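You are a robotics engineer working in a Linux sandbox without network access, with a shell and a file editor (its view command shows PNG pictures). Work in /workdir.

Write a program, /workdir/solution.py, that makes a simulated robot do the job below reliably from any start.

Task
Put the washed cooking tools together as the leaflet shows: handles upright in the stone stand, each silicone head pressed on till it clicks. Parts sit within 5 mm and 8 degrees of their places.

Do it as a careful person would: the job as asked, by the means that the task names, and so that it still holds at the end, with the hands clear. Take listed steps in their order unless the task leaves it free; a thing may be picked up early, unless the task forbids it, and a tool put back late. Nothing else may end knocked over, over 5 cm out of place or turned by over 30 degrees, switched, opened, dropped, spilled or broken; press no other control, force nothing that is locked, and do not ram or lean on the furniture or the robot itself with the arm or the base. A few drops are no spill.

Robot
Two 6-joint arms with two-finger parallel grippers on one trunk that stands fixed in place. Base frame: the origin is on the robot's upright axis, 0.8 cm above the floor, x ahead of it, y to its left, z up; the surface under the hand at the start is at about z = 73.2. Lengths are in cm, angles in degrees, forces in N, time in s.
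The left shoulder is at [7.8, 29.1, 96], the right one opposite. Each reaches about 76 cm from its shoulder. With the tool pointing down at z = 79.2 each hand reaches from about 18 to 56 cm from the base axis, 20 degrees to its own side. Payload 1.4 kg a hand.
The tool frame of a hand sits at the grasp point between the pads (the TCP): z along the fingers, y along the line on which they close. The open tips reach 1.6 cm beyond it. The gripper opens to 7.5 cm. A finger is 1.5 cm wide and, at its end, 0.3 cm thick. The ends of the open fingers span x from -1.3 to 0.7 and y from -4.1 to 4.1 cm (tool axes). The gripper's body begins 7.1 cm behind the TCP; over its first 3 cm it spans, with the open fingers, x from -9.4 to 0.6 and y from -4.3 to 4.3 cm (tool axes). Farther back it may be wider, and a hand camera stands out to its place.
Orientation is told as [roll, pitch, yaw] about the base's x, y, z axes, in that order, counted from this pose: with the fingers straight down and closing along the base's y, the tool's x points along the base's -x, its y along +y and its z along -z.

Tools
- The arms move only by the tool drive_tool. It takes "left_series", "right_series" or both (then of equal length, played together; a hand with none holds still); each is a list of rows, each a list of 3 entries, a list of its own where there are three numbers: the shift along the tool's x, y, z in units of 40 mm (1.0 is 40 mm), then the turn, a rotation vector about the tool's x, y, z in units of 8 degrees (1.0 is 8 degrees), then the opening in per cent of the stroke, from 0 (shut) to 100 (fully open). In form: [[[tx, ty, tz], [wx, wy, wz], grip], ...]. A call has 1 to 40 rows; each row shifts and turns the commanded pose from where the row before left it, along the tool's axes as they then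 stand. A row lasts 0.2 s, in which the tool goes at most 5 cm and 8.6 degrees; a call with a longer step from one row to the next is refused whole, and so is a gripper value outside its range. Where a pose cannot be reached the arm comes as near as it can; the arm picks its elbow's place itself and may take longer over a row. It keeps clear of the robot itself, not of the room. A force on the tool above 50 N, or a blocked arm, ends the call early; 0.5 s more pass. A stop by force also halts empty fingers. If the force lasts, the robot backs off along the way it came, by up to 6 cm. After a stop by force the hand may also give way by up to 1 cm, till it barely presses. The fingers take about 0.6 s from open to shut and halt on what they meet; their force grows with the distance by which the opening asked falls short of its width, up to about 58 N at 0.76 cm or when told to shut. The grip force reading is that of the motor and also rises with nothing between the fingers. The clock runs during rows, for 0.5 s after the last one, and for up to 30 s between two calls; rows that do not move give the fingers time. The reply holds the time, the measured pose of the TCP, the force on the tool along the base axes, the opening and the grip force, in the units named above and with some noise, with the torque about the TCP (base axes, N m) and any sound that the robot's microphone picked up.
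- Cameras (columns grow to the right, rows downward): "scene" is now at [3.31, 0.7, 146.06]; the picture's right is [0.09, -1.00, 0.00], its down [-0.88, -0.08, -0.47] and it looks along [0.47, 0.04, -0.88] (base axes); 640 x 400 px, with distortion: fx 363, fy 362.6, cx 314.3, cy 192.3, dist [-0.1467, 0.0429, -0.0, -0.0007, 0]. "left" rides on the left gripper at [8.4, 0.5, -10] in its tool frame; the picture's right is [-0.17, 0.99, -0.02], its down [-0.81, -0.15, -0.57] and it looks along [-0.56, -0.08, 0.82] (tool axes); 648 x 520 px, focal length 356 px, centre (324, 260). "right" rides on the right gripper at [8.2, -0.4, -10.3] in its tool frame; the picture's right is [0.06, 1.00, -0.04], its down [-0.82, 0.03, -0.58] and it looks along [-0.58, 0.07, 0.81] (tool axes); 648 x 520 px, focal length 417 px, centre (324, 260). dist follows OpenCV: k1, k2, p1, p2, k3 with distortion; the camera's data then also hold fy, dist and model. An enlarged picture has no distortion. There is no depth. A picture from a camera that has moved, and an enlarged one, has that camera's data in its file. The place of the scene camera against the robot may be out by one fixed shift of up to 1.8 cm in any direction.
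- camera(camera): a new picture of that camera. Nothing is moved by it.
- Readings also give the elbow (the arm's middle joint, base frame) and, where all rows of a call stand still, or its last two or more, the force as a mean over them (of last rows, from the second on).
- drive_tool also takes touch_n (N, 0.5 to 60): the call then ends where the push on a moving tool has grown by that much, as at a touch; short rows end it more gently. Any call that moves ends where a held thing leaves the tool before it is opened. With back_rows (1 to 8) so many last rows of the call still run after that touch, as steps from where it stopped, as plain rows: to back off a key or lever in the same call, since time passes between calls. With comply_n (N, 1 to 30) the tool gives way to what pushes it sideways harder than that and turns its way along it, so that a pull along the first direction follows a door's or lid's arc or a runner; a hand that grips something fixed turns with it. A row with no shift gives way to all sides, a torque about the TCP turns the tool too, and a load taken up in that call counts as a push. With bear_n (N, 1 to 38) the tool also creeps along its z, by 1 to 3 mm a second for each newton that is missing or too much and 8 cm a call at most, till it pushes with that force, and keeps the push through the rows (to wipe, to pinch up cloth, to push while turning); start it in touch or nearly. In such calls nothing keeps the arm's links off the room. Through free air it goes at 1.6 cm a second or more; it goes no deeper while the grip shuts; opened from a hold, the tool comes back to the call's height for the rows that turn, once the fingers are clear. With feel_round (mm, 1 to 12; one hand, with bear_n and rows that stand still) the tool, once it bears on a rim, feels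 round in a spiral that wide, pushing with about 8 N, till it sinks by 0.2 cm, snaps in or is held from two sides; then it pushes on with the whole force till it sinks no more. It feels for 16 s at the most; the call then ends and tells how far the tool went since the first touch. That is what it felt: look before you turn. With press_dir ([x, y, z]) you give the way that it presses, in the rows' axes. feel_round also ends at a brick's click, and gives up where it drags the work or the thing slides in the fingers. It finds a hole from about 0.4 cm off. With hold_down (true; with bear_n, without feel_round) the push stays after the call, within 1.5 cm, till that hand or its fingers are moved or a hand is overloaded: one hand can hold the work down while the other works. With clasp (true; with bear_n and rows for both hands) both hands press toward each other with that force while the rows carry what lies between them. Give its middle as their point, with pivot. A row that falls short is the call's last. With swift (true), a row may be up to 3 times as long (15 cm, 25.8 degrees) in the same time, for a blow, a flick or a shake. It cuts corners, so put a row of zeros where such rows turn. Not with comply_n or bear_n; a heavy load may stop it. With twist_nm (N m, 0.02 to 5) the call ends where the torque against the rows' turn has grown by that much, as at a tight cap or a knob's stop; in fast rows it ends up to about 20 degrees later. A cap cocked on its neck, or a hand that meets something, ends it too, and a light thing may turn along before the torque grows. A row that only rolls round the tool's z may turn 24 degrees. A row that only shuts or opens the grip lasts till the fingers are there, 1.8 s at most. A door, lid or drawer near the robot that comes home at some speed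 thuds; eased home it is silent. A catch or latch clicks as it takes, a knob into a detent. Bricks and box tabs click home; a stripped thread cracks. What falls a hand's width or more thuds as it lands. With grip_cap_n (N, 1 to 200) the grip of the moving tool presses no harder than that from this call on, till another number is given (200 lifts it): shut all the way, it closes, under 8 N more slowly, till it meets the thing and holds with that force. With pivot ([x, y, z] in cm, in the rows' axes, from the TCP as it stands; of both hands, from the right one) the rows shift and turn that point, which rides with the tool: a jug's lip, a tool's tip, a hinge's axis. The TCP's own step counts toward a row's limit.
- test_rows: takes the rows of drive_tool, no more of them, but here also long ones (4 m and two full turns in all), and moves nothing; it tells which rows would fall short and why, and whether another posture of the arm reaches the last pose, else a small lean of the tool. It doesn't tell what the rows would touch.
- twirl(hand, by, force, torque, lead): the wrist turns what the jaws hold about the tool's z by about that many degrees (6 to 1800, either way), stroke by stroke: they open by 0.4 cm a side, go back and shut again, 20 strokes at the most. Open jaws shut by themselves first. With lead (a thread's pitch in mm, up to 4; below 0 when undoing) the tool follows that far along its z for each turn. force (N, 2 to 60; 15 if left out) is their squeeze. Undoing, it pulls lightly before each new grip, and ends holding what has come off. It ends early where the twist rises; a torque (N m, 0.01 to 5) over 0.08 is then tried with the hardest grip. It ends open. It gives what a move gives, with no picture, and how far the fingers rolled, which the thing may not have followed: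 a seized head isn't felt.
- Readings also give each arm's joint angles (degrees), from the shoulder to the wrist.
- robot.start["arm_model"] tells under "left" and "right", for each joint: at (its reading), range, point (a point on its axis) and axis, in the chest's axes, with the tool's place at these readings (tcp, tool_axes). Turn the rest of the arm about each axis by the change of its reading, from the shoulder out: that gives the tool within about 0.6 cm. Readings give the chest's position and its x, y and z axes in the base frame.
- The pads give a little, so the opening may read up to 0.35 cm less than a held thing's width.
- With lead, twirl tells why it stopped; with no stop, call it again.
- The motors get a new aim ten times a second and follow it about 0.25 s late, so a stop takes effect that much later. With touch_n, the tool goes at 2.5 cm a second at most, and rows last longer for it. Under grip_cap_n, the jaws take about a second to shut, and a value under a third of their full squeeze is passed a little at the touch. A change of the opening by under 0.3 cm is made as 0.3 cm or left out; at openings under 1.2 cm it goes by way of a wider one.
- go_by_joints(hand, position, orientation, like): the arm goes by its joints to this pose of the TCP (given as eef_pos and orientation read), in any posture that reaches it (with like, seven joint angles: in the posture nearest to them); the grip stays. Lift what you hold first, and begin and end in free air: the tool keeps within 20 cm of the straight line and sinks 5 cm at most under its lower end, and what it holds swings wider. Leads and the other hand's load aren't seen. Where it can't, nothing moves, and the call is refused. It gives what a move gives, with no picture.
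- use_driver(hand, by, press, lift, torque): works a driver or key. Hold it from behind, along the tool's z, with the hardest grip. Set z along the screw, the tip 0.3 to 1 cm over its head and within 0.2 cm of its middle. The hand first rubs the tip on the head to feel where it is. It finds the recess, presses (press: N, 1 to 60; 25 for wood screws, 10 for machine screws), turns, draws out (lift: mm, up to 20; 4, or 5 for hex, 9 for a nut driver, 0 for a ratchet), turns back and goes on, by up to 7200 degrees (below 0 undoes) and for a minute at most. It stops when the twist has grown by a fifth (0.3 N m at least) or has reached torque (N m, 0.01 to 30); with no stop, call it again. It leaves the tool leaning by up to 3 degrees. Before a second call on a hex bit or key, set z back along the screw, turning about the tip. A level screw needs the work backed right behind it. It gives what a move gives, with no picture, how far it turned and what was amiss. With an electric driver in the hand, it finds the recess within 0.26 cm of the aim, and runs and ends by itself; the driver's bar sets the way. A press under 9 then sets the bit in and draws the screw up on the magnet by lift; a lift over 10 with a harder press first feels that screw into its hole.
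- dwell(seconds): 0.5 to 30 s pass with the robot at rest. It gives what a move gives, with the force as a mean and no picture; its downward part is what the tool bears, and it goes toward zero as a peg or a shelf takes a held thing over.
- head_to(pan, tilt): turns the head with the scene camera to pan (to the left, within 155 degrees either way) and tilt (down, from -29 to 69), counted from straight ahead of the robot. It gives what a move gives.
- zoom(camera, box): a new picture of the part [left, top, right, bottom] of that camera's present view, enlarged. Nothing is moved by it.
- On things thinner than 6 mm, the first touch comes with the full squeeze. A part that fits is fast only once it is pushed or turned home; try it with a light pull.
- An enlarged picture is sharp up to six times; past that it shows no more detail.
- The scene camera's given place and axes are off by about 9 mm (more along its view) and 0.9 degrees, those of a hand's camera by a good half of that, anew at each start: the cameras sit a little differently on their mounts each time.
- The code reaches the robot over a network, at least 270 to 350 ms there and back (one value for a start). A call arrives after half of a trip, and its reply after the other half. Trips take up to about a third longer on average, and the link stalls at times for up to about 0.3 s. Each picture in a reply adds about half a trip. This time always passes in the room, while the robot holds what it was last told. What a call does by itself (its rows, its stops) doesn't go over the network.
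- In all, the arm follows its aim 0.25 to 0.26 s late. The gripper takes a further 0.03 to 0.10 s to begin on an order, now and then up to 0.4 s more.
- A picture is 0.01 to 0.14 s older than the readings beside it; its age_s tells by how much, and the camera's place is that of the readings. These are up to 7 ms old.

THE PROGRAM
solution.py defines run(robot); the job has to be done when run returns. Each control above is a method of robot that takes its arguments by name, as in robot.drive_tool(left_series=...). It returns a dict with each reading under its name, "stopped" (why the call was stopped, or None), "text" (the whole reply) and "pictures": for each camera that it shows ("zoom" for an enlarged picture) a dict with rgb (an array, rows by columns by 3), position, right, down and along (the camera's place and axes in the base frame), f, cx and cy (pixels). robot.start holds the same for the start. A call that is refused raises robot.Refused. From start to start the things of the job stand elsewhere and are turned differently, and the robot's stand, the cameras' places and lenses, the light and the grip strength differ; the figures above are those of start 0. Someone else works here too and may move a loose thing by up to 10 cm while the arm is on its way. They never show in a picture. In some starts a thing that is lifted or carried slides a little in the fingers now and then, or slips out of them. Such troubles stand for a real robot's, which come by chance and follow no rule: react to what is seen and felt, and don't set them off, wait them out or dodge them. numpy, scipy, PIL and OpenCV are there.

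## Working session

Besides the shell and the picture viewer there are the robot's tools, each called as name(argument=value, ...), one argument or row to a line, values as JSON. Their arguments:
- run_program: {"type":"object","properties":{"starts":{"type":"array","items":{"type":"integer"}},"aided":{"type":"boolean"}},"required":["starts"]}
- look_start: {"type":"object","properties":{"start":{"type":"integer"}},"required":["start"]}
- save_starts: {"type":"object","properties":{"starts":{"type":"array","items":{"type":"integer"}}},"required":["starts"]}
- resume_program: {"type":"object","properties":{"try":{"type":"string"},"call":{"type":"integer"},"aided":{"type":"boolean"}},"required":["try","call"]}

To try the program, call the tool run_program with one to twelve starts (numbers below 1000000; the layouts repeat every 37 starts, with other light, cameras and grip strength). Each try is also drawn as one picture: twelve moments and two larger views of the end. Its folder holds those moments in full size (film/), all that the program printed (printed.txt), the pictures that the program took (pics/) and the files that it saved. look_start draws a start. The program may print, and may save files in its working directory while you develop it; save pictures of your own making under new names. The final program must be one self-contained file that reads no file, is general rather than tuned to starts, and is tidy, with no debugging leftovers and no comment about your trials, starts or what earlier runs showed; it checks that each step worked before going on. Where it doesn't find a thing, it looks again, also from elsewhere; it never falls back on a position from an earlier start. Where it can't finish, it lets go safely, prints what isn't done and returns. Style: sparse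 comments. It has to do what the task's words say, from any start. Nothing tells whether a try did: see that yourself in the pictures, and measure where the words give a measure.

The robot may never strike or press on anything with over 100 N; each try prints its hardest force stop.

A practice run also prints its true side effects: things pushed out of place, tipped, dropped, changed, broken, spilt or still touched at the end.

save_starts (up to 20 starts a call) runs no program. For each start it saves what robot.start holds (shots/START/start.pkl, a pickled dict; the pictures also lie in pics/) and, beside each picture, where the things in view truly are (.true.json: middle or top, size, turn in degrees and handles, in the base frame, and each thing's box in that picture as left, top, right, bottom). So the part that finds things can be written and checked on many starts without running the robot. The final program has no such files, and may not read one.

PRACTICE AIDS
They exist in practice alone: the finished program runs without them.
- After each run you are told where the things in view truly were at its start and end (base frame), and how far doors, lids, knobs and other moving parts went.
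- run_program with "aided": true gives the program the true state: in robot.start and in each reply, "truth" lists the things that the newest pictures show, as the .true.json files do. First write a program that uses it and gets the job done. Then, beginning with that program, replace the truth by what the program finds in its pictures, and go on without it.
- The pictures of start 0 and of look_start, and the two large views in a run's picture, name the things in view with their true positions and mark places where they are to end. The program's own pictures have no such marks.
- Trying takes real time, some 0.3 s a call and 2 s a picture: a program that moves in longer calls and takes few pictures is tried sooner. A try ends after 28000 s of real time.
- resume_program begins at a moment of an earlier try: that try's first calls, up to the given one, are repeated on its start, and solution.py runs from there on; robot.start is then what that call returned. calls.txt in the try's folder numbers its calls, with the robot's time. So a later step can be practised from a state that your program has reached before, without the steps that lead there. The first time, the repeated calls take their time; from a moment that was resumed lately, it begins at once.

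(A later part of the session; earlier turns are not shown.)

```bash
cd /workdir && ls && ls src dev runs && wc -l src/*.py && cat src/kin.py src/shapes.py
```

```text
dev
old
pics
runs
shots
solution.py
src
start0
view
dev:
__pycache__
cal0.py
cal1.py
cal2.py
col.py
dbg.py
e1.py
e2.py
e3.py
e4.py
e5.py
e6.py
exp_base.py
fing.py
harness.py
kin0.py
mock0.py
mock1.py
mont.py
reach.py
shape.py
t1.py
t2.py
t3.py
t4.py
t5.py
t6.py
t7.py
tab.py
w1.pkl
w3.pkl
w4.pkl
w7.pkl
w8.pkl
w9.pkl

runs:
002_start1
003_start5
004_start5
005_start0
005_start1
005_start2
006_start0
007_start0
007_start1
008_start0
009_start0
010_start0
010_start1
010_start2
010_start3
010_start4
010_start5
010_start6
010_start7
010_start8
010_start9

src:
__pycache__
find.py
kin.py
rig.py
route.py
shapes.py
space.py
view.py
world.py
  146 src/find.py
  148 src/kin.py
   71 src/rig.py
  151 src/route.py
  161 src/shapes.py
  127 src/space.py
  118 src/view.py
  255 src/world.py
 1177 total
import itertools

import cv2
import numpy as np
from scipy.linalg import block_diag
from scipy.spatial.transform import Rotation

# ---- Geometry and the arms' kinematics (cm, degrees) ----

SIDE = {"left": 1.0, "right": -1.0}
OTHER = {"left": "right", "right": "left"}
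AHEAD, LEFT, UP = np.eye(3)
DOWN = np.diag([-1.0, 1.0, -1.0])
LIMITS = np.array([[-148, 173], [-88, 118], [14, 175], [-88, 88], [2, 178], [-118, 118]], float)
STROKE = 7.5


def norm(v):
    return np.linalg.norm(v, axis=-1)


def unit(v):
    return np.asarray(v, float) / np.maximum(norm(v), 1e-9)[..., None]


def dot(a, b):
    return (a * b).sum(-1)


def turn(axis, degrees):
    return Rotation.from_rotvec(unit(axis) * np.radians(degrees)[..., None]).as_matrix()


def rotvec(R):
    return Rotation.from_matrix(R[..., :3, :3]).as_rotvec()


def pose(R=np.eye(3), p=(0, 0, 0)):
    T = np.zeros(np.broadcast_shapes(np.shape(R)[:-2], np.shape(p)[:-1]) + (4, 4))
    T[..., :3, :3], T[..., :3, 3], T[..., 3, 3] = R, p, 1.0
    return T


def shift(p):
    return pose(p=p)


def nudge(d):
    return pose(Rotation.from_rotvec(d[3:6]).as_matrix(), d[:3])


def inv(T):
    return np.linalg.inv(T)


def apply(T, points):
    origin = T[:3, 3] if T.ndim == 2 else T[..., None, :3, 3]
    return np.asarray(points, float) @ np.swapaxes(T[..., :3, :3], -1, -2) + origin


def adjoint(T):
    R = T[:3, :3]
    return np.block([[R, np.cross(T[:3, 3], R.T).T], [np.zeros((3, 3)), R]])


def apart(A, B):
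    """Distance and angle between two poses."""
    D = inv(A) @ B
    return norm(D[..., :3, 3]), np.degrees(norm(rotvec(D)))


def between(A, B, shares):
    D, shares = inv(A) @ B, np.asarray(shares)[:, None]
    return A @ pose(Rotation.from_rotvec(rotvec(D) * shares).as_matrix(), D[:3, 3] * shares)


def spread(cm, degrees, frame=np.eye(4)):
    """Covariance of a pose, from deviations along and about the axes of a frame given relative to it."""
    A = adjoint(frame) * np.r_[np.ones(3) * cm, np.ones(3) * np.radians(degrees)]
    return A @ A.T


def links(hand, q):
    """Points along the arm (foot, shoulder, elbow, bend, wrist, ball, motor), the joint axes and the tool pose."""
    s, a = SIDE[hand], np.moveaxis(np.radians(q), -1, 0)[..., None]
    out = np.cos(a[0]) * AHEAD - s * np.sin(a[0]) * LEFT
    side = np.cos(a[0]) * LEFT + s * np.sin(a[0]) * AHEAD

    def leaning(angle):
        return np.sin(angle) * out + np.cos(angle) * UP

    foot = np.array([6.0, 30.0 * s, 96.0]) + 0 * out
    shoulder = foot + 2.0 * out
    elbow = shoulder + 26.4 * leaning(a[1])
    bend = elbow + 6.0 * leaning(a[1] + a[2] - np.pi / 2)
    wrist = bend + 24.5 * leaning(a[1] + a[2])
    d, u = leaning(a[1] + a[2] + a[3]), leaning(a[1] + a[2] + a[3] - np.pi / 2)
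    ball = wrist + 7.4 * d
    c, r = s * (a[4] - np.pi / 2), -s * a[5]
    z, y = np.cos(c) * d + np.sin(c) * side, np.cos(c) * side - np.sin(c) * d
    x, y = np.sin(r) * y - np.cos(r) * u, np.sin(r) * u + np.cos(r) * y
    return (np.stack([foot, shoulder, elbow, bend, wrist, ball, ball + 6.0 * u], -2),
            np.stack([0 * out - s * UP, side, side, side, s * u, -s * z], -2),
            pose(np.stack([x, y, z], -1), ball + 16.63 * z + 4.4 * x))


def fk(hand, q):
    return links(hand, q)[2]


def leeway(q):
    return np.minimum(q - LIMITS[:, 0], LIMITS[:, 1] - q).min(-1)


def ik(hand, T):
    """Joint angles for tool poses; out of reach, they lie beyond the limits."""
    s, x, z = SIDE[hand], T[..., :3, 0], T[..., :3, 2]
    ball = T[..., :3, 3] - 16.63 * z - 4.4 * x - np.array([6.0, 30.0 * s, 96.0])
    out = unit(ball * [1, 1, 0])
    side = np.cross(UP, out)
    c, b = np.arcsin(np.clip(dot(z, side), -1, 1)), np.arctan2(-z[..., 2], dot(z, out))
    u = np.sin(b)[..., None] * out + np.cos(b)[..., None] * UP
    r = np.arctan2(dot(x, np.cross(u, z)), -dot(x, u))
    far, high, fore = dot(ball, out) - 2.0 - 7.4 * np.cos(b), ball[..., 2] + 7.4 * np.sin(b), np.hypot(24.5, 6.0)
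    bend = np.arccos(np.clip((far ** 2 + high ** 2 - 26.4 ** 2 - fore ** 2) / (2 * 26.4 * fore), -1, 1))
    q2 = np.arctan2(far, high) - np.arctan2(fore * np.sin(bend), 26.4 + fore * np.cos(bend))
    q1, q3 = -s * np.arctan2(out[..., 1], out[..., 0]), bend + np.arctan2(6.0, 24.5)
    return np.degrees(np.stack([q1, q2, q3, b - q2 - q3 + np.pi / 2, np.pi / 2 + s * c, -s * r], -1))


def jacobian(hand, q, point=(0, 0, 0)):
    """Shift (cm) and turn (rad) of a point that rides on the tool, for a degree of each joint."""
    points, axes, _ = links(hand, q)
    return np.radians(np.hstack([np.cross(axes, point - points[[0, 1, 2, 4, 5, 5]]), axes])).T


def weight_torques(hand, q):
    points, axes, T = links(hand, q)
    centres = np.array([(points[1] + points[2]) / 2, (points[3] + points[4]) / 2, points[5], points[5] + 6 * T[:3, 2]])
    carried = np.array([[1, 1, 1, 1], [1, 1, 1, 1], [0, 1, 1, 1], [0, 0, 1, 1], [0, 0, 0, 1], [0, 0, 0, 1]])
    weights = carried * [0.144, 0.096, 0.046, 0.098]
    levers = weights @ centres - weights.sum(1)[:, None] * points[[0, 1, 2, 4, 5, 5]]
    return dot(axes, np.cross(UP, levers))


def read_pose(reply, hand):
    R = Rotation.from_euler("xyz", reply[hand + "_orientation"], degrees=True).as_matrix()
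    return pose(R @ DOWN, reply[hand + "_eef_pos"])
from kin import *

# ---- Shapes of the things and of the gripper, at nominal size ----

# Cross-sections: height, width, thickness, squareness.
NECK = [[0, 2.61, 1.61, 2.8], [1.93, 2.69, 1.6, 2.9]]
PROFILES = {
    "handle": [[0, 1.35, .79, 4], [.25, 1.9, 1.19, 4], [16, 1.92, 1.21, 4], [16.01, 1.39, .53, 8],
               [18.52, 1.38, .52, 8], [18.78, 1, .23, 8]],
    "pink": NECK + [[2.55, 3, 1.54, 3.1], [3.4, 4.29, 1.36, 2.85], [4.37, 5.41, 1.03, 2.75], [5.62, 5.76, .78, 2.8],
                    [7, 5.82, .58, 2.8], [8.39, 5.44, .44, 2.6], [9.11, 4.7, .37, 2.4], [9.57, 3.35, .25, 2.2],
                    [9.74, 2.02, .18, 2.4]],
    "green": NECK + [[2.61, 2.89, 1.59, 2.9], [3.42, 3.89, 1.39, 2.6], [4.23, 4.95, .86, 2.8], [5.01, 5.28, .69, 2.9],
                     [7.01, 5.62, .42, 4.5], [9.59, 5.82, .32, 3.2], [9.75, 5.3, .12, 4.8]],
    "yellow": NECK + [[2.79, 2.92, 1.5, 3.1], [3.93, 3.26, 1.17, 3], [5.96, 3.34, .77, 2.9], [8.58, 3.32, .49, 2.9],
                      [9.29, 2.84, .31, 3], [9.69, 1.49, .14, 2.9]],
    "blue": NECK + [[2.32, 2.8, 1.55, 3], [3.08, 3.98, 1.49, 2.8], [3.71, 4.16, 1.45, 2.8], [4.44, 4.18, 1.35, 3],
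                    [4.59, 3.85, 1.16, 6.6], [8.42, 3.78, 1.08, 6.8], [8.62, 3.72, .89, 6.4]]}
HEADS = ("pink", "green", "yellow", "blue")
HANDLES = tuple(f"handle {n}" for n in range(1, 5))
TENON, HOLE_DEPTH, PITCH, STAND_HEIGHT, BOARD_HEIGHT = 2.78, 3.0, 7.2, 4.2, 1.2
SQUARE = np.array([[-1, -1, 0], [1, -1, 0], [1, 1, 0], [-1, 1, 0]], float)
CUBE = np.array(list(itertools.product((-1.0, 1.0), repeat=3)))
# A finger's sections: z, front x, back x, inner y, outer y at the front and at the back.
FINGER = np.array([[1.33, .59, -.28, 0, .16, .16], [1.24, .69, -.47, -.03, .21, .2], [0, .78, -1.65, 0, .38, .43],
                   [-1.5, .76, -2.72, .01, .66, .69], [-3, .78, -3.86, .06, 1.27, 1.29],
                   [-4.5, .78, -5.41, .19, 1.91, 1.49]])


def beads(first, last, radius, count):
    return np.column_stack([np.linspace(first, last, count), np.full(count, radius)])


def carry(T, spheres):
    centres = apply(T, spheres[:, :3])
    return np.concatenate([centres, np.broadcast_to(spheres[:, 3:], centres.shape[:-1] + (1,))], -1)


FINGER_SPHERES = np.vstack([beads((back, r, z), (0.78 - r, r, z), r, count) for z, r, back, count in [
    (1.13, .2, -.3, 3), (.55, .24, -.9, 4), (-.2, .28, -1.5, 4), (-1, .35, -2, 4), (-2, .5, -2.6, 4),
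    (-3.1, .7, -3.3, 4), (-4.5, .95, -4.7, 4), (-6.2, 1.3, -8.1, 5)]])
BODY_SPHERES = np.vstack([beads((x, -3, -8.7), (x, 3, -8.7), 1.9, 4) for x in (-0.9, -4.4, -7.9)]
                         + [beads((-4.4, 0, -11.5), (-4.4, 0, -17), 3.3, 3)])


def gripper_spheres(opening, lens):
    """Fingers, body, and last the five of the camera on its stalk."""
    finger = FINGER_SPHERES + [0, opening / 2, 0, 0]
    stalk = beads((1.5, 0, -12), lens + [-1, 0, -2], 1.1, 4)
    return np.vstack([finger, finger * [1, -1, 1, 1], BODY_SPHERES, stalk, np.r_[lens + [0.6, 0, -0.9], 1.9]])


class Shape:
    """Convex pieces for the silhouette, and boxes (middle, half size) for keeping clear."""

    def __init__(self, colour, vertices, pieces=None, boxes=(), scaled=True):
        self.colour, self.vertices, self.scaled = colour, np.array(vertices, float), scaled
        self.pieces = pieces or [np.arange(len(vertices))]
        self.boxes = np.array(boxes, float).reshape(-1, 2, 3)
        self.grain = max(0.22, norm(self.vertices).max() / 50)

    def contour(self, view, T):
        """Points of the shape that lie on its outline in a view, and the outline's normals there."""
        seen = apply(T, self.vertices)
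        pixels = view.project(seen)
        mask = np.zeros(view.size[::-1], np.uint8)
        hulls = [piece[cv2.convexHull(np.float32(pixels[piece]), returnPoints=False).ravel()]
                 for piece in self.pieces if seen[piece, 2].min() > 2.0]
        if not hulls:
            return np.zeros((0, 3)), np.zeros((0, 2))
        for hull in hulls:
            cv2.fillConvexPoly(mask, np.int32(np.clip(pixels[hull], -2e4, 2e4) * 16), 1, shift=4)
        a, b = np.concatenate(hulls), np.concatenate([np.append(hull[1:], hull[0]) for hull in hulls])
        length = norm(pixels[b] - pixels[a]) + 1e-9
        run = np.cumsum(length)
        at = np.arange(0.0, run[-1], max(1.5, run[-1] / 2500))
        e = np.searchsorted(run, at)
        a, b, w = a[e], b[e], ((run[e] - at) / length[e])[:, None]
        normals = (pixels[b] - pixels[a])[:, ::-1] * [1, -1] / length[e, None]
        points = self.vertices[a] * w + self.vertices[b] * (1 - w)
        probe = view.project(apply(T, points)) + 1.8 * normals
        keep = np.flatnonzero(view.shows(probe))
        keep = keep[mask[tuple(np.round(probe[keep]).astype(int).T[::-1])] == 0]
        return points[keep], normals[keep]


def ring(z, width, thickness, squareness):
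    circle = np.round([np.cos(np.arange(24) * np.pi / 12), np.sin(np.arange(24) * np.pi / 12)], 9).T
    return np.insert(np.sign(circle) * abs(circle) ** (2 / squareness) * [width / 2, thickness / 2], 2, z, axis=1)


class Part(Shape):
    """A handle or head: z runs from the butt or socket to the tip, x across the width, from its middle."""

    def __init__(self, colour):
        self.profile = np.array(PROFILES[colour], float)
        self.length = self.profile[-1, 0]
        self.profile[:, 0] -= self.length / 2
        rings = [ring(*section) for section in self.profile]
        heights = np.arange(-self.length / 2, self.length / 2, 0.3)
        self.skin = np.vstack([ring(z, *section) for z, section in zip(heights, self.section(heights).T)])
        cuts = np.array([0, 16.02, self.length] if colour == "handle" else [0, 2.4, 3.4, 5, self.length])
        boxes = []
        for low, high in zip(cuts - self.length / 2, cuts[1:] - self.length / 2):
            width, thickness = self.section(np.linspace(low, high, 12)).max(1)[:2]
            boxes.append([[0, 0, (low + high) / 2], [width / 2, thickness / 2, (high - low) / 2]])
        pieces = [np.arange(24 * i, 24 * i + 48) for i in range(len(rings) - 1)]
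        super().__init__(colour, np.vstack(rings), pieces, boxes)
        heights = np.linspace(0.7 - self.length / 2, self.length / 2 - 0.4, int(self.length / 1.25))
        self.spheres = np.vstack([beads((t / 2 - w / 2, 0, z), (w / 2 - t / 2, 0, z), max(t / 2, 0.35), 2 + int(w / 3))
                                  for z, (w, t, _) in zip(heights, self.section(heights).T)])

    def section(self, z):
        return np.array([np.interp(z, self.profile[:, 0], column) for column in self.profile.T[1:]])


class Stand(Shape):
    """The stone stand, from the middle of its top; the dark of its holes counts as outline."""

    def __init__(self):
        half = np.array([15, 4, STAND_HEIGHT / 2])
        rounding = 0.3 * unit((CUBE[1:] + 1) / 2)
        corners = [corner * (half - 0.3 + rounding) - half * UP for corner in CUBE]
        super().__init__("grey", np.vstack(corners), boxes=[[-half * UP, half]])
        self.holes = np.outer(np.arange(4) - 1.5, AHEAD) * PITCH

    def contour(self, view, T):
        found = [[rows[::len(rows) // 200 + 1] for rows in super().contour(view, T)]]
        for hole in self.holes:
            rims = [hole + SQUARE * [1.157, 0.806, 0], hole + SQUARE * [0.977, 0.626, 0] - 0.29 * UP]
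            drawn = [np.float32(view.project(apply(T, rim))) for rim in rims]
            for rim, own, other in zip(rims, drawn, drawn[::-1]):
                points = np.vstack([rim * w + np.roll(rim, 1, 0) * (1 - w) for w in np.linspace(0.25, 0.75, 9)])
                normals = unit((own - np.roll(own, 1, 0))[:, ::-1] * [1, -1])
                normals = np.tile(normals * np.sign(dot(normals, own.mean(0) - own))[:, None], (9, 1))
                pixels = view.project(apply(T, points))
                keep = view.shows(pixels) & [cv2.pointPolygonTest(other, tuple(p), False) >= 0 for p in pixels]
                found.append((points[keep], normals[keep]))
        return tuple(np.vstack(column) for column in zip(*found))


class Fingers(Shape):
    def __init__(self, opening):
        rings = [[(front, side * (opening / 2 + inner), z), (back, side * (opening / 2 + inner), z),
                  (back, side * (opening / 2 + rear), z), (front, side * (opening / 2 + fore), z)]
                 for side in (-1, 1) for z, front, back, inner, fore, rear in FINGER]
        pieces = [np.arange(4 * i, 4 * i + 8) for i in range(len(rings) - 1) if i != len(FINGER) - 1]
        super().__init__(None, np.vstack(rings), pieces, scaled=False)

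    def contour(self, view, T):
        points, normals = super().contour(view, T)
        return points[points[:, 2] > -4.3], normals[points[:, 2] > -4.3]


SHEET = np.array([[-21, 6.8, 13.2], [21, 6.8, 13.2], [21, -6.8, -13.2], [-21, -6.8, -13.2]])
SHAPES = {name: Part(name.split()[0]) for name in HEADS + HANDLES}
SHAPES["stand"] = Stand()
SHAPES["leaflet"] = Shape("grey", SHEET, scaled=False, boxes=[
    [[0, 2.9 + 1.36 * n, 5.3 * (n - 2)], [21.3, 9.7 - 1.36 * n, 2.65]] for n in range(5)])
SHAPES["board"] = Shape(None, (CUBE - UP) * [9, 9, BOARD_HEIGHT / 2], boxes=[
    [-UP * BOARD_HEIGHT / 2, [9, 9, BOARD_HEIGHT / 2]]] + [[4.5 * at + 0.8 * UP, [0.6, 0.6, 0.8]] for at in SQUARE])
```

```bash
cd /workdir && cat src/view.py src/world.py
```

```text
from shapes import *

# ---- Pictures ----

# Hue span (degrees) and least strength of each colour, in log(R/G), log(G/B).
HUES = {"pink": (-50, 26, 0.22), "green": (110, 178, 0.14), "yellow": (54, 96, 0.22),
        "blue": (186, 245, 0.14), "handle": (15, 80, 0.1)}


def camera_pose(picture):
    u, _, v = np.linalg.svd(np.column_stack([picture["right"], picture["down"], picture["along"]]))
    return pose(u @ v, picture["position"])


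def chroma(rgb):
    log = np.log(rgb + 6.0)
    return log[..., :2] - log[..., 1:]


def ramp(x, low, high):
    return np.clip((x - low) / (high - low), 0.0, 1.0)


def sample(image, points):
    return cv2.remap(image, np.asarray(points, np.float32), None, cv2.INTER_LINEAR, borderMode=cv2.BORDER_REPLICATE)


def likeness(rgb, cast, colour):
    """How well each pixel suits that colour, from 0 to 1."""
    c, light = chroma(rgb) - np.float32(cast), rgb.mean(-1)
    strength = np.hypot(c[..., 0], c[..., 1])
    if colour is None:
        return np.ones_like(light)
    if colour == "grey":
        return ramp(strength, 0.45, 0.25) * ramp(light, 15, 45)
    low, high, least = HUES[colour]
    off = abs((np.degrees(np.arctan2(c[..., 1], c[..., 0])) - (low + high) / 2 + 180) % 360 - 180)
    like = ramp(off - (high - low) / 2, 10, 0) * ramp(strength * (1 + 1.5 * ramp(light, 150, 230)), least / 2, least)
    return np.maximum(like, ramp(light, 200, 230)) * ramp(light, 20, 55) if colour == "handle" else like


class View:
    """A picture free of distortion, with its camera's data and the arms' readings."""

    def __init__(self, picture, camera, world):
        self.camera, self.nominal, self.f = camera, camera_pose(picture), picture["f"]
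        self.centre = np.array([picture["cx"], picture["cy"]]) - 0.5
        self.joints, self.opening, self.cast = dict(world.joints), dict(world.opening), world.cast[camera]
        rgb = np.ascontiguousarray(picture["rgb"][..., :3])
        if "dist" in picture:
            K = np.array([[self.f, 0, self.centre[0]], [0, self.f, self.centre[1]], [0, 0, 1]])
            rgb = cv2.undistort(rgb, K, np.array(picture["dist"], float))
        self.rgb = cv2.GaussianBlur(rgb.astype(np.float32), (0, 0), 0.8)
        self.size = np.array(rgb.shape[1::-1])
        self.lab = cv2.cvtColor((self.rgb / 255.0) ** 0.8, cv2.COLOR_RGB2Lab) * np.float32([0.6, 1.0, 1.0])

    def project(self, points):
        return points[..., :2] / np.maximum(points[..., 2:], 0.5) * self.f + self.centre

    def rays(self, pixels):
        return np.insert((np.asarray(pixels) - self.centre) / self.f, 2, 1.0, axis=-1)

    def shows(self, pixels, border=4):
        return ((pixels > border) & (pixels < self.size - 1 - border)).all(-1)

    def edges(self, colour, pixels, normals, reach):
        """Offset along each normal to the likeliest edge, and how clear that edge is."""
        steps = np.arange(-2 * int(reach) - 8, 2 * int(reach) + 9) / 2
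        lines = pixels[:, None] + steps[:, None] * normals[:, None]
        along = (normals[:, ::-1] * [1, -1])[:, None]
        profile, rgb = (sum(sample(image, lines + k * along) for k in (-2, 0, 2)) / 3 for image in (self.lab, self.rgb))
        slope, steps, like = norm(profile[:, 8:-4] - profile[:, 4:-8]), steps[6:-6], likeness(rgb, self.cast, colour)
        score = slope / (slope + 6) * np.exp(-0.5 * (steps / reach) ** 2)
        score *= (0.15 + 0.85 * like[:, :-12]) * (1 - 0.35 * like[:, 12:])
        peak = (slope[:, 1:-1] >= slope[:, :-2]) & (slope[:, 1:-1] >= slope[:, 2:])
        i, j = np.arange(len(pixels)), (score[:, 1:-1] * peak).argmax(1) + 1
        a, b, c = slope[i, j - 1], slope[i, j], slope[i, j + 1]
        offset = steps[j] + 0.25 * np.clip((c - a) / np.maximum(2 * b - a - c, 1e-6), -1, 1)
        return offset, ramp(b, 1.5, 6.0) * peak[i, j - 1] * (0.3 + 0.7 * like[i, j])


class EdgeMaps:
    """Edge strength with a colour on the inside, for 16 outward directions, in a shrunk picture."""

    def __init__(self, view, colour, shrink):
        lab, rgb = (cv2.resize(image, None, fx=1 / shrink, fy=1 / shrink, interpolation=cv2.INTER_AREA)
                    for image in (view.lab, view.rgb))
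        gx, gy = cv2.Scharr(lab, -1, 1, 0) / 16, cv2.Scharr(lab, -1, 0, 1) / 16
        xx, xy, yy = (np.einsum("ijk,ijk->ij", a, b) for a, b in ((gx, gx), (gx, gy), (gy, gy)))
        self.shrink, self.like, self.maps = shrink, likeness(rgb, view.cast, colour), []
        for angle in np.arange(16, dtype=np.float32) * np.float32(np.pi / 8):
            c, s = np.cos(angle), np.sin(angle)
            across = np.maximum(c * c * xx + 2 * c * s * xy + s * s * yy, 0)
            edge = np.maximum(np.sqrt(across) - 1.3 * np.sqrt(np.maximum(xx + yy - across, 0)) - 1, 0)
            inner = cv2.warpAffine(self.like, np.float32([[1, 0, 1.7 * c], [0, 1, 1.7 * s]]), xx.shape[::-1])
            edge = edge / (edge + 5) * (0.1 + 0.9 * inner)
            self.maps.append(0.3 * edge + 0.7 * cv2.dilate(edge, np.ones((3, 3))))

    def slide(self, pixels, normals, reach):
        """Scores of an outline for all shifts within reach, and those shifts."""
        r = int(np.ceil(reach / self.shrink))
        cells = np.round((pixels + 0.5) / self.shrink - 0.5).astype(int)
        ways = np.round(np.arctan2(normals[:, 1], normals[:, 0]) * 8 / np.pi).astype(int) % 16
        total = np.zeros((2 * r + 1, 2 * r + 1), np.float32)
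        for (x, y), way in zip(cells.tolist(), ways.tolist()):
            x0, y0 = max(x - r, 0), max(y - r, 0)
            patch = self.maps[way][y0:max(y + r + 1, 0), x0:max(x + r + 1, 0)]
            total[y0 - y + r:y0 - y + r + patch.shape[0], x0 - x + r:x0 - x + r + patch.shape[1]] += patch
        steps = np.arange(-r, r + 1) * self.shrink
        return total.ravel() / max(len(cells), 1), np.stack(np.meshgrid(steps, steps), -1).reshape(-1, 2)


def thin_out(normals, count):
    """Indices of some outline points; those that face a rare way are favoured."""
    if not len(normals):
        return np.zeros(0, int)
    run = np.cumsum((normals @ normals[::4].T > 0.85).sum(1).clip(1) ** -0.5)
    return np.unique(np.searchsorted(run, (np.arange(count) + 0.5) / count * run[-1]))
from view import *

# ---- What is known: one Kalman filter over the robot's errors and the things' poses ----

SLACK = np.diag([0.1, 0.1, 0.1, 0.25, 0.25, 0.25]) ** 2
LINK_SHARES = np.vstack([np.linspace(np.eye(7)[a], np.eye(7)[b], n) for a, b, n in ((1, 2, 5), (3, 4, 7), (5, 6, 3))])
LINK_RADII = np.array([5, 4.5, 4.5, 4.5, 5.5, 5, 4.2, 3.8, 3.8, 3.8, 3.8, 4.4, 3.6, 3.6, 3.6])[:, None]


class World:
    def __init__(self, start):
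        self.value, self.index, self.P = {}, {}, np.zeros((0, 0))
        self.holder, self.joints, self.opening = {}, {}, {}
        self.cast = {camera: np.zeros(2) for camera in ("scene", *SIDE)}
        self.assume("scale", np.ones(1), np.diag([0.05]) ** 2)
        self.assume("scene", np.eye(4), spread([1.2, 1.2, 1.8], 0.8))
        for hand in SIDE:
            mount = inv(read_pose(start, hand)) @ camera_pose(start["pictures"][hand])
            self.assume((hand, "eye"), mount, spread(0.4, 0.35))
            self.assume((hand, "offset"), np.zeros(6), np.diag([0.7, 0.7, 0.7, 2.3, 2.3, 2.8]) ** 2)
            self.assume((hand, "base"), np.zeros(3), np.eye(3))
            self.assume((hand, "sag"), np.array([0.035, 0.08]), np.diag([0.04, 0.25]) ** 2)
            self.assume((hand, "slack"), np.zeros(6), SLACK)
            self.joints[hand], self.opening[hand] = ik(hand, read_pose(start, hand)), start[hand + "_gripper_width"]

    def assume(self, key, value, covariance):
        if key not in self.index:
            self.index[key] = slice(len(self.P), len(self.P) + len(covariance))
            self.P = block_diag(self.P, covariance)
        at = self.index[key]
        self.value[key], self.P[at], self.P[:, at] = value, 0.0, 0.0
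        self.P[at, at] = covariance

    def put(self, name, T, cm, degrees):
        """Takes a thing to lie free at a pose, give or take so much along and about its own axes."""
        self.holder[name] = None
        self.assume(name, T, spread(cm, degrees))

    def blur(self, key, covariance):
        self.P[self.index[key], self.index[key]] += covariance

    def read(self, reply):
        for hand in SIDE:
            q, at = ik(hand, read_pose(reply, hand)), self.index[hand, "slack"]
            kept = np.exp(-norm(q - self.joints[hand]) / 60)
            self.value[hand, "slack"] = self.value[hand, "slack"] * kept
            self.P[at] *= kept
            self.P[:, at] *= kept
            self.blur((hand, "slack"), SLACK * (1 - kept ** 2))
            self.joints[hand], self.opening[hand] = q, reply[hand + "_gripper_width"]

    @property
    def scale(self):
        return self.value["scale"][0]

    @property
    def table(self):
        return self.value["stand"][2, 3] - STAND_HEIGHT * self.scale

    def size(self, shape):
        return self.scale if shape.scaled else 1.0

    def joint_error(self, hand, q, fresh=True):
        """True less read joint angles, and how they depend on the state."""
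        terms = {"offset": np.eye(6), "slack": np.eye(6) * fresh,
                 "sag": weight_torques(hand, q)[:, None] * np.repeat(np.eye(2), 3, 0)}
        J = np.zeros((6, len(self.P)))
        for key, term in terms.items():
            J[:, self.index[hand, key]] = term
        return sum(term @ self.value[hand, key] for key, term in terms.items()), J

    def frame(self, name, view=None):
        """Pose of a hand or thing, and how it depends on the state."""
        if name in SIDE:
            q = (view or self).joints[name]
            error, J = self.joint_error(name, q, norm(q - self.joints[name]) < 2)
            J = jacobian(name, q + error, -self.value[name, "base"]) @ J
            J[:3, self.index[name, "base"]] = np.eye(3)
            return shift(self.value[name, "base"]) @ fk(name, q + error), J
        if name is None:
            return np.eye(4), np.zeros((6, len(self.P)))
        return self.mounted(name, *self.frame(self.holder[name], view))

    def mounted(self, key, T, J):
        J[:, self.index[key]] = adjoint(T @ self.value[key])
        return T @ self.value[key], J

    def eye(self, view):
        if view.camera in SIDE:
            return self.mounted((view.camera, "eye"), *self.frame(view.camera, view))
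        return self.mounted("scene", view.nominal, np.zeros((6, len(self.P))))

    def place(self, name):
        return self.frame(name)[0]

    def hand_to(self, name, holder):
        """From now on the thing moves with that hand, or with none."""
        (T, J), (base, base_J), at = self.frame(name), self.frame(holder), self.index[name]
        F = np.eye(len(self.P))
        F[at] = adjoint(inv(T)) @ (J - base_J)
        self.value[name], self.holder[name], self.P = inv(base) @ T, holder, F @ self.P @ F.T

    def held(self, hand):
        return next((name for name, holder in self.holder.items() if holder == hand), None)

    def correct(self, step):
        for key, at in self.index.items():
            if self.value[key].ndim == 1:
                self.value[key] = self.value[key] + step[at]
                continue
            self.value[key], A = self.value[key] @ nudge(step[at]), adjoint(inv(nudge(step[at])))
            self.P[at] = A @ self.P[at]
            self.P[:, at] = self.P[:, at] @ A.T

    def gripper(self, hand, opening=None):
        return gripper_spheres(self.opening[hand] if opening is None else opening, self.value[hand, "eye"][:3, 3])

    def reach(self, hand, T):
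        """Joint readings at which the tool truly has these poses, but for sag and slack."""
        return ik(hand, shift(-self.value[hand, "base"]) @ T) - self.value[hand, "offset"]

    def spheres(self, hand, q, on_tool):
        points, _, T = links(hand, q + self.value[hand, "offset"])
        centres = LINK_SHARES @ points
        arm = np.concatenate([centres, np.broadcast_to(LINK_RADII, centres.shape[:-1] + (1,))], -1)
        return np.concatenate([arm, carry(T, on_tool)], -2) + np.append(self.value[hand, "base"], 0)

    def boxes(self, names):
        """Poses and half sizes of these things' boxes."""
        poses, halves = [np.zeros((0, 4, 4))], [np.zeros((0, 3))]
        for name in names:
            boxes = SHAPES[name].boxes * self.size(SHAPES[name])
            poses.append(self.place(name) @ shift(boxes[:, 0]))
            halves.append(boxes[:, 1])
        return np.concatenate(poses), np.concatenate(halves)


def hidden(lens, points, spheres, boxes):
    """Which points a sphere or box hides from the lens."""
    rays, centres = points - lens, spheres[:, :3] - lens
    along, lengths = rays @ centres.T, dot(rays, rays)[:, None]
    t = np.clip(along / lengths, 0, 1)
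    behind = (dot(centres, centres) - 2 * t * along + t * t * lengths < (spheres[:, 3] + 0.25) ** 2).any(1)
    back, halves = inv(boxes[0]), boxes[1][:, None] + 0.08
    origin = apply(back, lens[None])
    way = apply(back, points) - origin + 1e-9
    near, far = (-np.sign(way) * halves - origin) / way, (np.sign(way) * halves - origin) / way
    return behind | (near.max(2).clip(0) < far.min(2).clip(None, 1)).any(0)


class Sight:
    """A thing's outline in one view, as it depends on seven corrections: shift, turn and size."""

    def __init__(self, world, view, name):
        self.view, self.shape = view, Fingers(view.opening[name]) if name in SIDE else SHAPES[name]
        (self.lens, lens_J), (T, J) = world.eye(view), world.frame(name, view)
        self.M, self.size = inv(self.lens) @ T, world.size(self.shape)
        self.B = np.vstack([adjoint(inv(T)) @ (J - lens_J), np.eye(1, len(world.P)) * self.shape.scaled])
        self.noise = block_diag(spread(0.02, 0.15), (0.01 if isinstance(self.shape, Part) else 0.003) ** 2)
        if view.camera in SIDE and norm(view.joints[view.camera] - world.joints[view.camera]) >= 2:
            A = adjoint(inv(T)) @ jacobian(view.camera, view.joints[view.camera])
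            self.noise[:6, :6] += A @ SLACK @ A.T
        self.spheres = np.vstack([world.spheres(hand, view.joints[hand], world.gripper(hand, view.opening[hand])[
            2 * len(FINGER_SPHERES) * (hand == name):-5 if hand == view.camera else None]) for hand in SIDE])
        self.boxes = world.boxes(thing for thing in world.holder if thing not in (name, "board", "leaflet"))
        self.trace(np.zeros(7))

    def trace(self, d):
        M, size = self.M @ nudge(d), self.size + d[6]
        points, normals = self.shape.contour(self.view, M @ np.diag([size, size, size, 1]))
        keep = thin_out(normals, 170)
        keep = keep[~hidden(self.lens[:3, 3], apply(self.lens @ M, points[keep] * size), self.spheres, self.boxes)]
        self.points, self.normals, self.at = points[keep], normals[keep], d.copy()
        arms = self.points @ M[:3, :3].T
        seen = arms * size + M[:3, 3]
        moves = np.concatenate([np.broadcast_to(self.M[:3, :3].T, (len(keep), 3, 3)),
                                np.cross(M[:3, :3].T, arms[:, None] * size), arms[:, None]], 1)
        self.pixels, self.zoom = self.view.project(seen), self.view.f / seen[:, 2]
        self.D = (moves[..., :2] - moves[..., 2:] * (seen[:, :2] / seen[:, 2:])[:, None]) * self.zoom[:, None, None]
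        self.A = dot(self.D, self.normals[:, None])

    def sweep(self, C):
        """Coarse search over the outline's shift and its likeliest change of form; gives offsets and their grain."""
        mean = self.D.mean(0)
        root = np.linalg.cholesky(C)
        form = np.einsum("nkc,kj->ncj", self.D - mean, root).reshape(-1, 7)
        _, sizes, modes = np.linalg.svd(form / np.sqrt(len(self.D)), full_matrices=False)
        mode = root @ modes[0]
        rest = mean.T @ (C - np.outer(mode, mode)) @ mean + np.eye(2)
        reach = min(3.5 * np.sqrt(np.linalg.eigvalsh(rest)[1]), 250)
        shrink = int(np.clip(max(reach / 30, min(sizes[1], self.zoom.mean() / 4)), 2, 8))
        maps, few, best = EdgeMaps(self.view, self.shape.colour, shrink), slice(None, None, len(self.D) // 70 + 1), []
        count = int(min(3 * sizes[0] / shrink, 8))
        for amount in np.arange(-count, count + 1) * 3 / max(count, 1):
            moved = np.einsum("nkc,k->nc", self.D, mode * amount)
            scores, shifts = maps.slide((self.pixels + moved)[few], self.normals[few], reach)
            scores = scores - 0.006 * (amount ** 2 + dot(shifts @ inv(rest), shifts))
            best.append((scores.max(), dot(moved + shifts[scores.argmax()], self.normals)))
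        return max(best, key=lambda found: found[0])[1], shrink


class Fit:
    """The pose of one thing that best suits its outlines in some views."""

    def __init__(self, world, views, name, rounds=5):
        self.world, self.quality, self.qualities, self.surprise = world, 0.0, [], 0.0
        self.sights = [s for s in (Sight(world, view, name) for view in views) if len(s.points) >= 25]
        if not self.sights:
            return
        self.B = np.vstack([s.B for s in self.sights])
        self.S = self.B @ world.P @ self.B.T + block_diag(*[s.noise for s in self.sights])
        self.slots = [slice(7 * i, 7 * i + 7) for i in range(len(self.sights))]
        self.d, self.C = np.zeros(len(self.S)), self.S
        grains = [self.locate(s, at) for s, at in zip(self.sights, self.slots)]
        for n in range(rounds):
            self.refine([3 * grain * 0.6 ** n for grain in grains])
        self.surprise, self.gain = self.d @ inv(self.S) @ self.d, world.P @ self.B.T @ inv(self.S)
        self.quality = np.average(self.qualities, weights=[len(s.points) + 1 for s in self.sights])

    def locate(self, s, at):
        if self.d[at].any():
            s.trace(self.d[at])
        if len(s.points) < 10 or dot(s.A @ self.C[at, at], s.A).max() < 6:
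            return 2
        offsets, grain = s.sweep(self.C[at, at])
        H, g, weight = np.zeros_like(self.S), np.zeros(len(self.S)), 10 / len(offsets) / grain ** 2
        H[at, at], g[at] = weight * s.A.T @ s.A, weight * s.A.T @ offsets
        self.C = inv(inv(self.C) + H)
        self.d = self.d + self.C @ g
        return grain

    def refine(self, reaches):
        found, self.qualities = [], [0.0] * len(self.sights)
        for n, (s, at, reach) in enumerate(zip(self.sights, self.slots, reaches)):
            s.trace(self.d[at])
            if len(s.points) >= 10:
                sigma = np.hypot(0.5, 0.025 * s.zoom)
                offsets, clear = s.view.edges(s.shape.colour, s.pixels, s.normals, max(reach, 3.5 * sigma.mean(), 3))
                found.append((n, s, at, offsets + s.A @ s.at, clear, sigma, np.maximum(sigma, reach / 5)))
        for _ in range(3):
            H, g = inv(self.S), np.zeros(len(self.S))
            for n, s, at, target, clear, sigma, width in found:
                miss = target - s.A @ self.d[at]
                weights = clear / (1 + (miss / width / 3) ** 2) ** 2 / width ** 2 * min(1, 40 / len(miss))
                H[at, at] += s.A.T @ (s.A * weights[:, None])
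                g[at] += s.A.T @ (weights * target)
                s.good = ramp(clear, 0.1, 0.5) * ramp(abs(miss) / sigma, 3.5, 2)
                self.qualities[n] = s.good.mean()
            self.C = inv(H)
            self.d = self.C @ g

    def accept(self):
        P = self.world.P - self.gain @ (self.S - self.C) @ self.gain.T
        self.world.P = (P + P.T) / 2
        self.world.correct(self.gain @ self.d)
```

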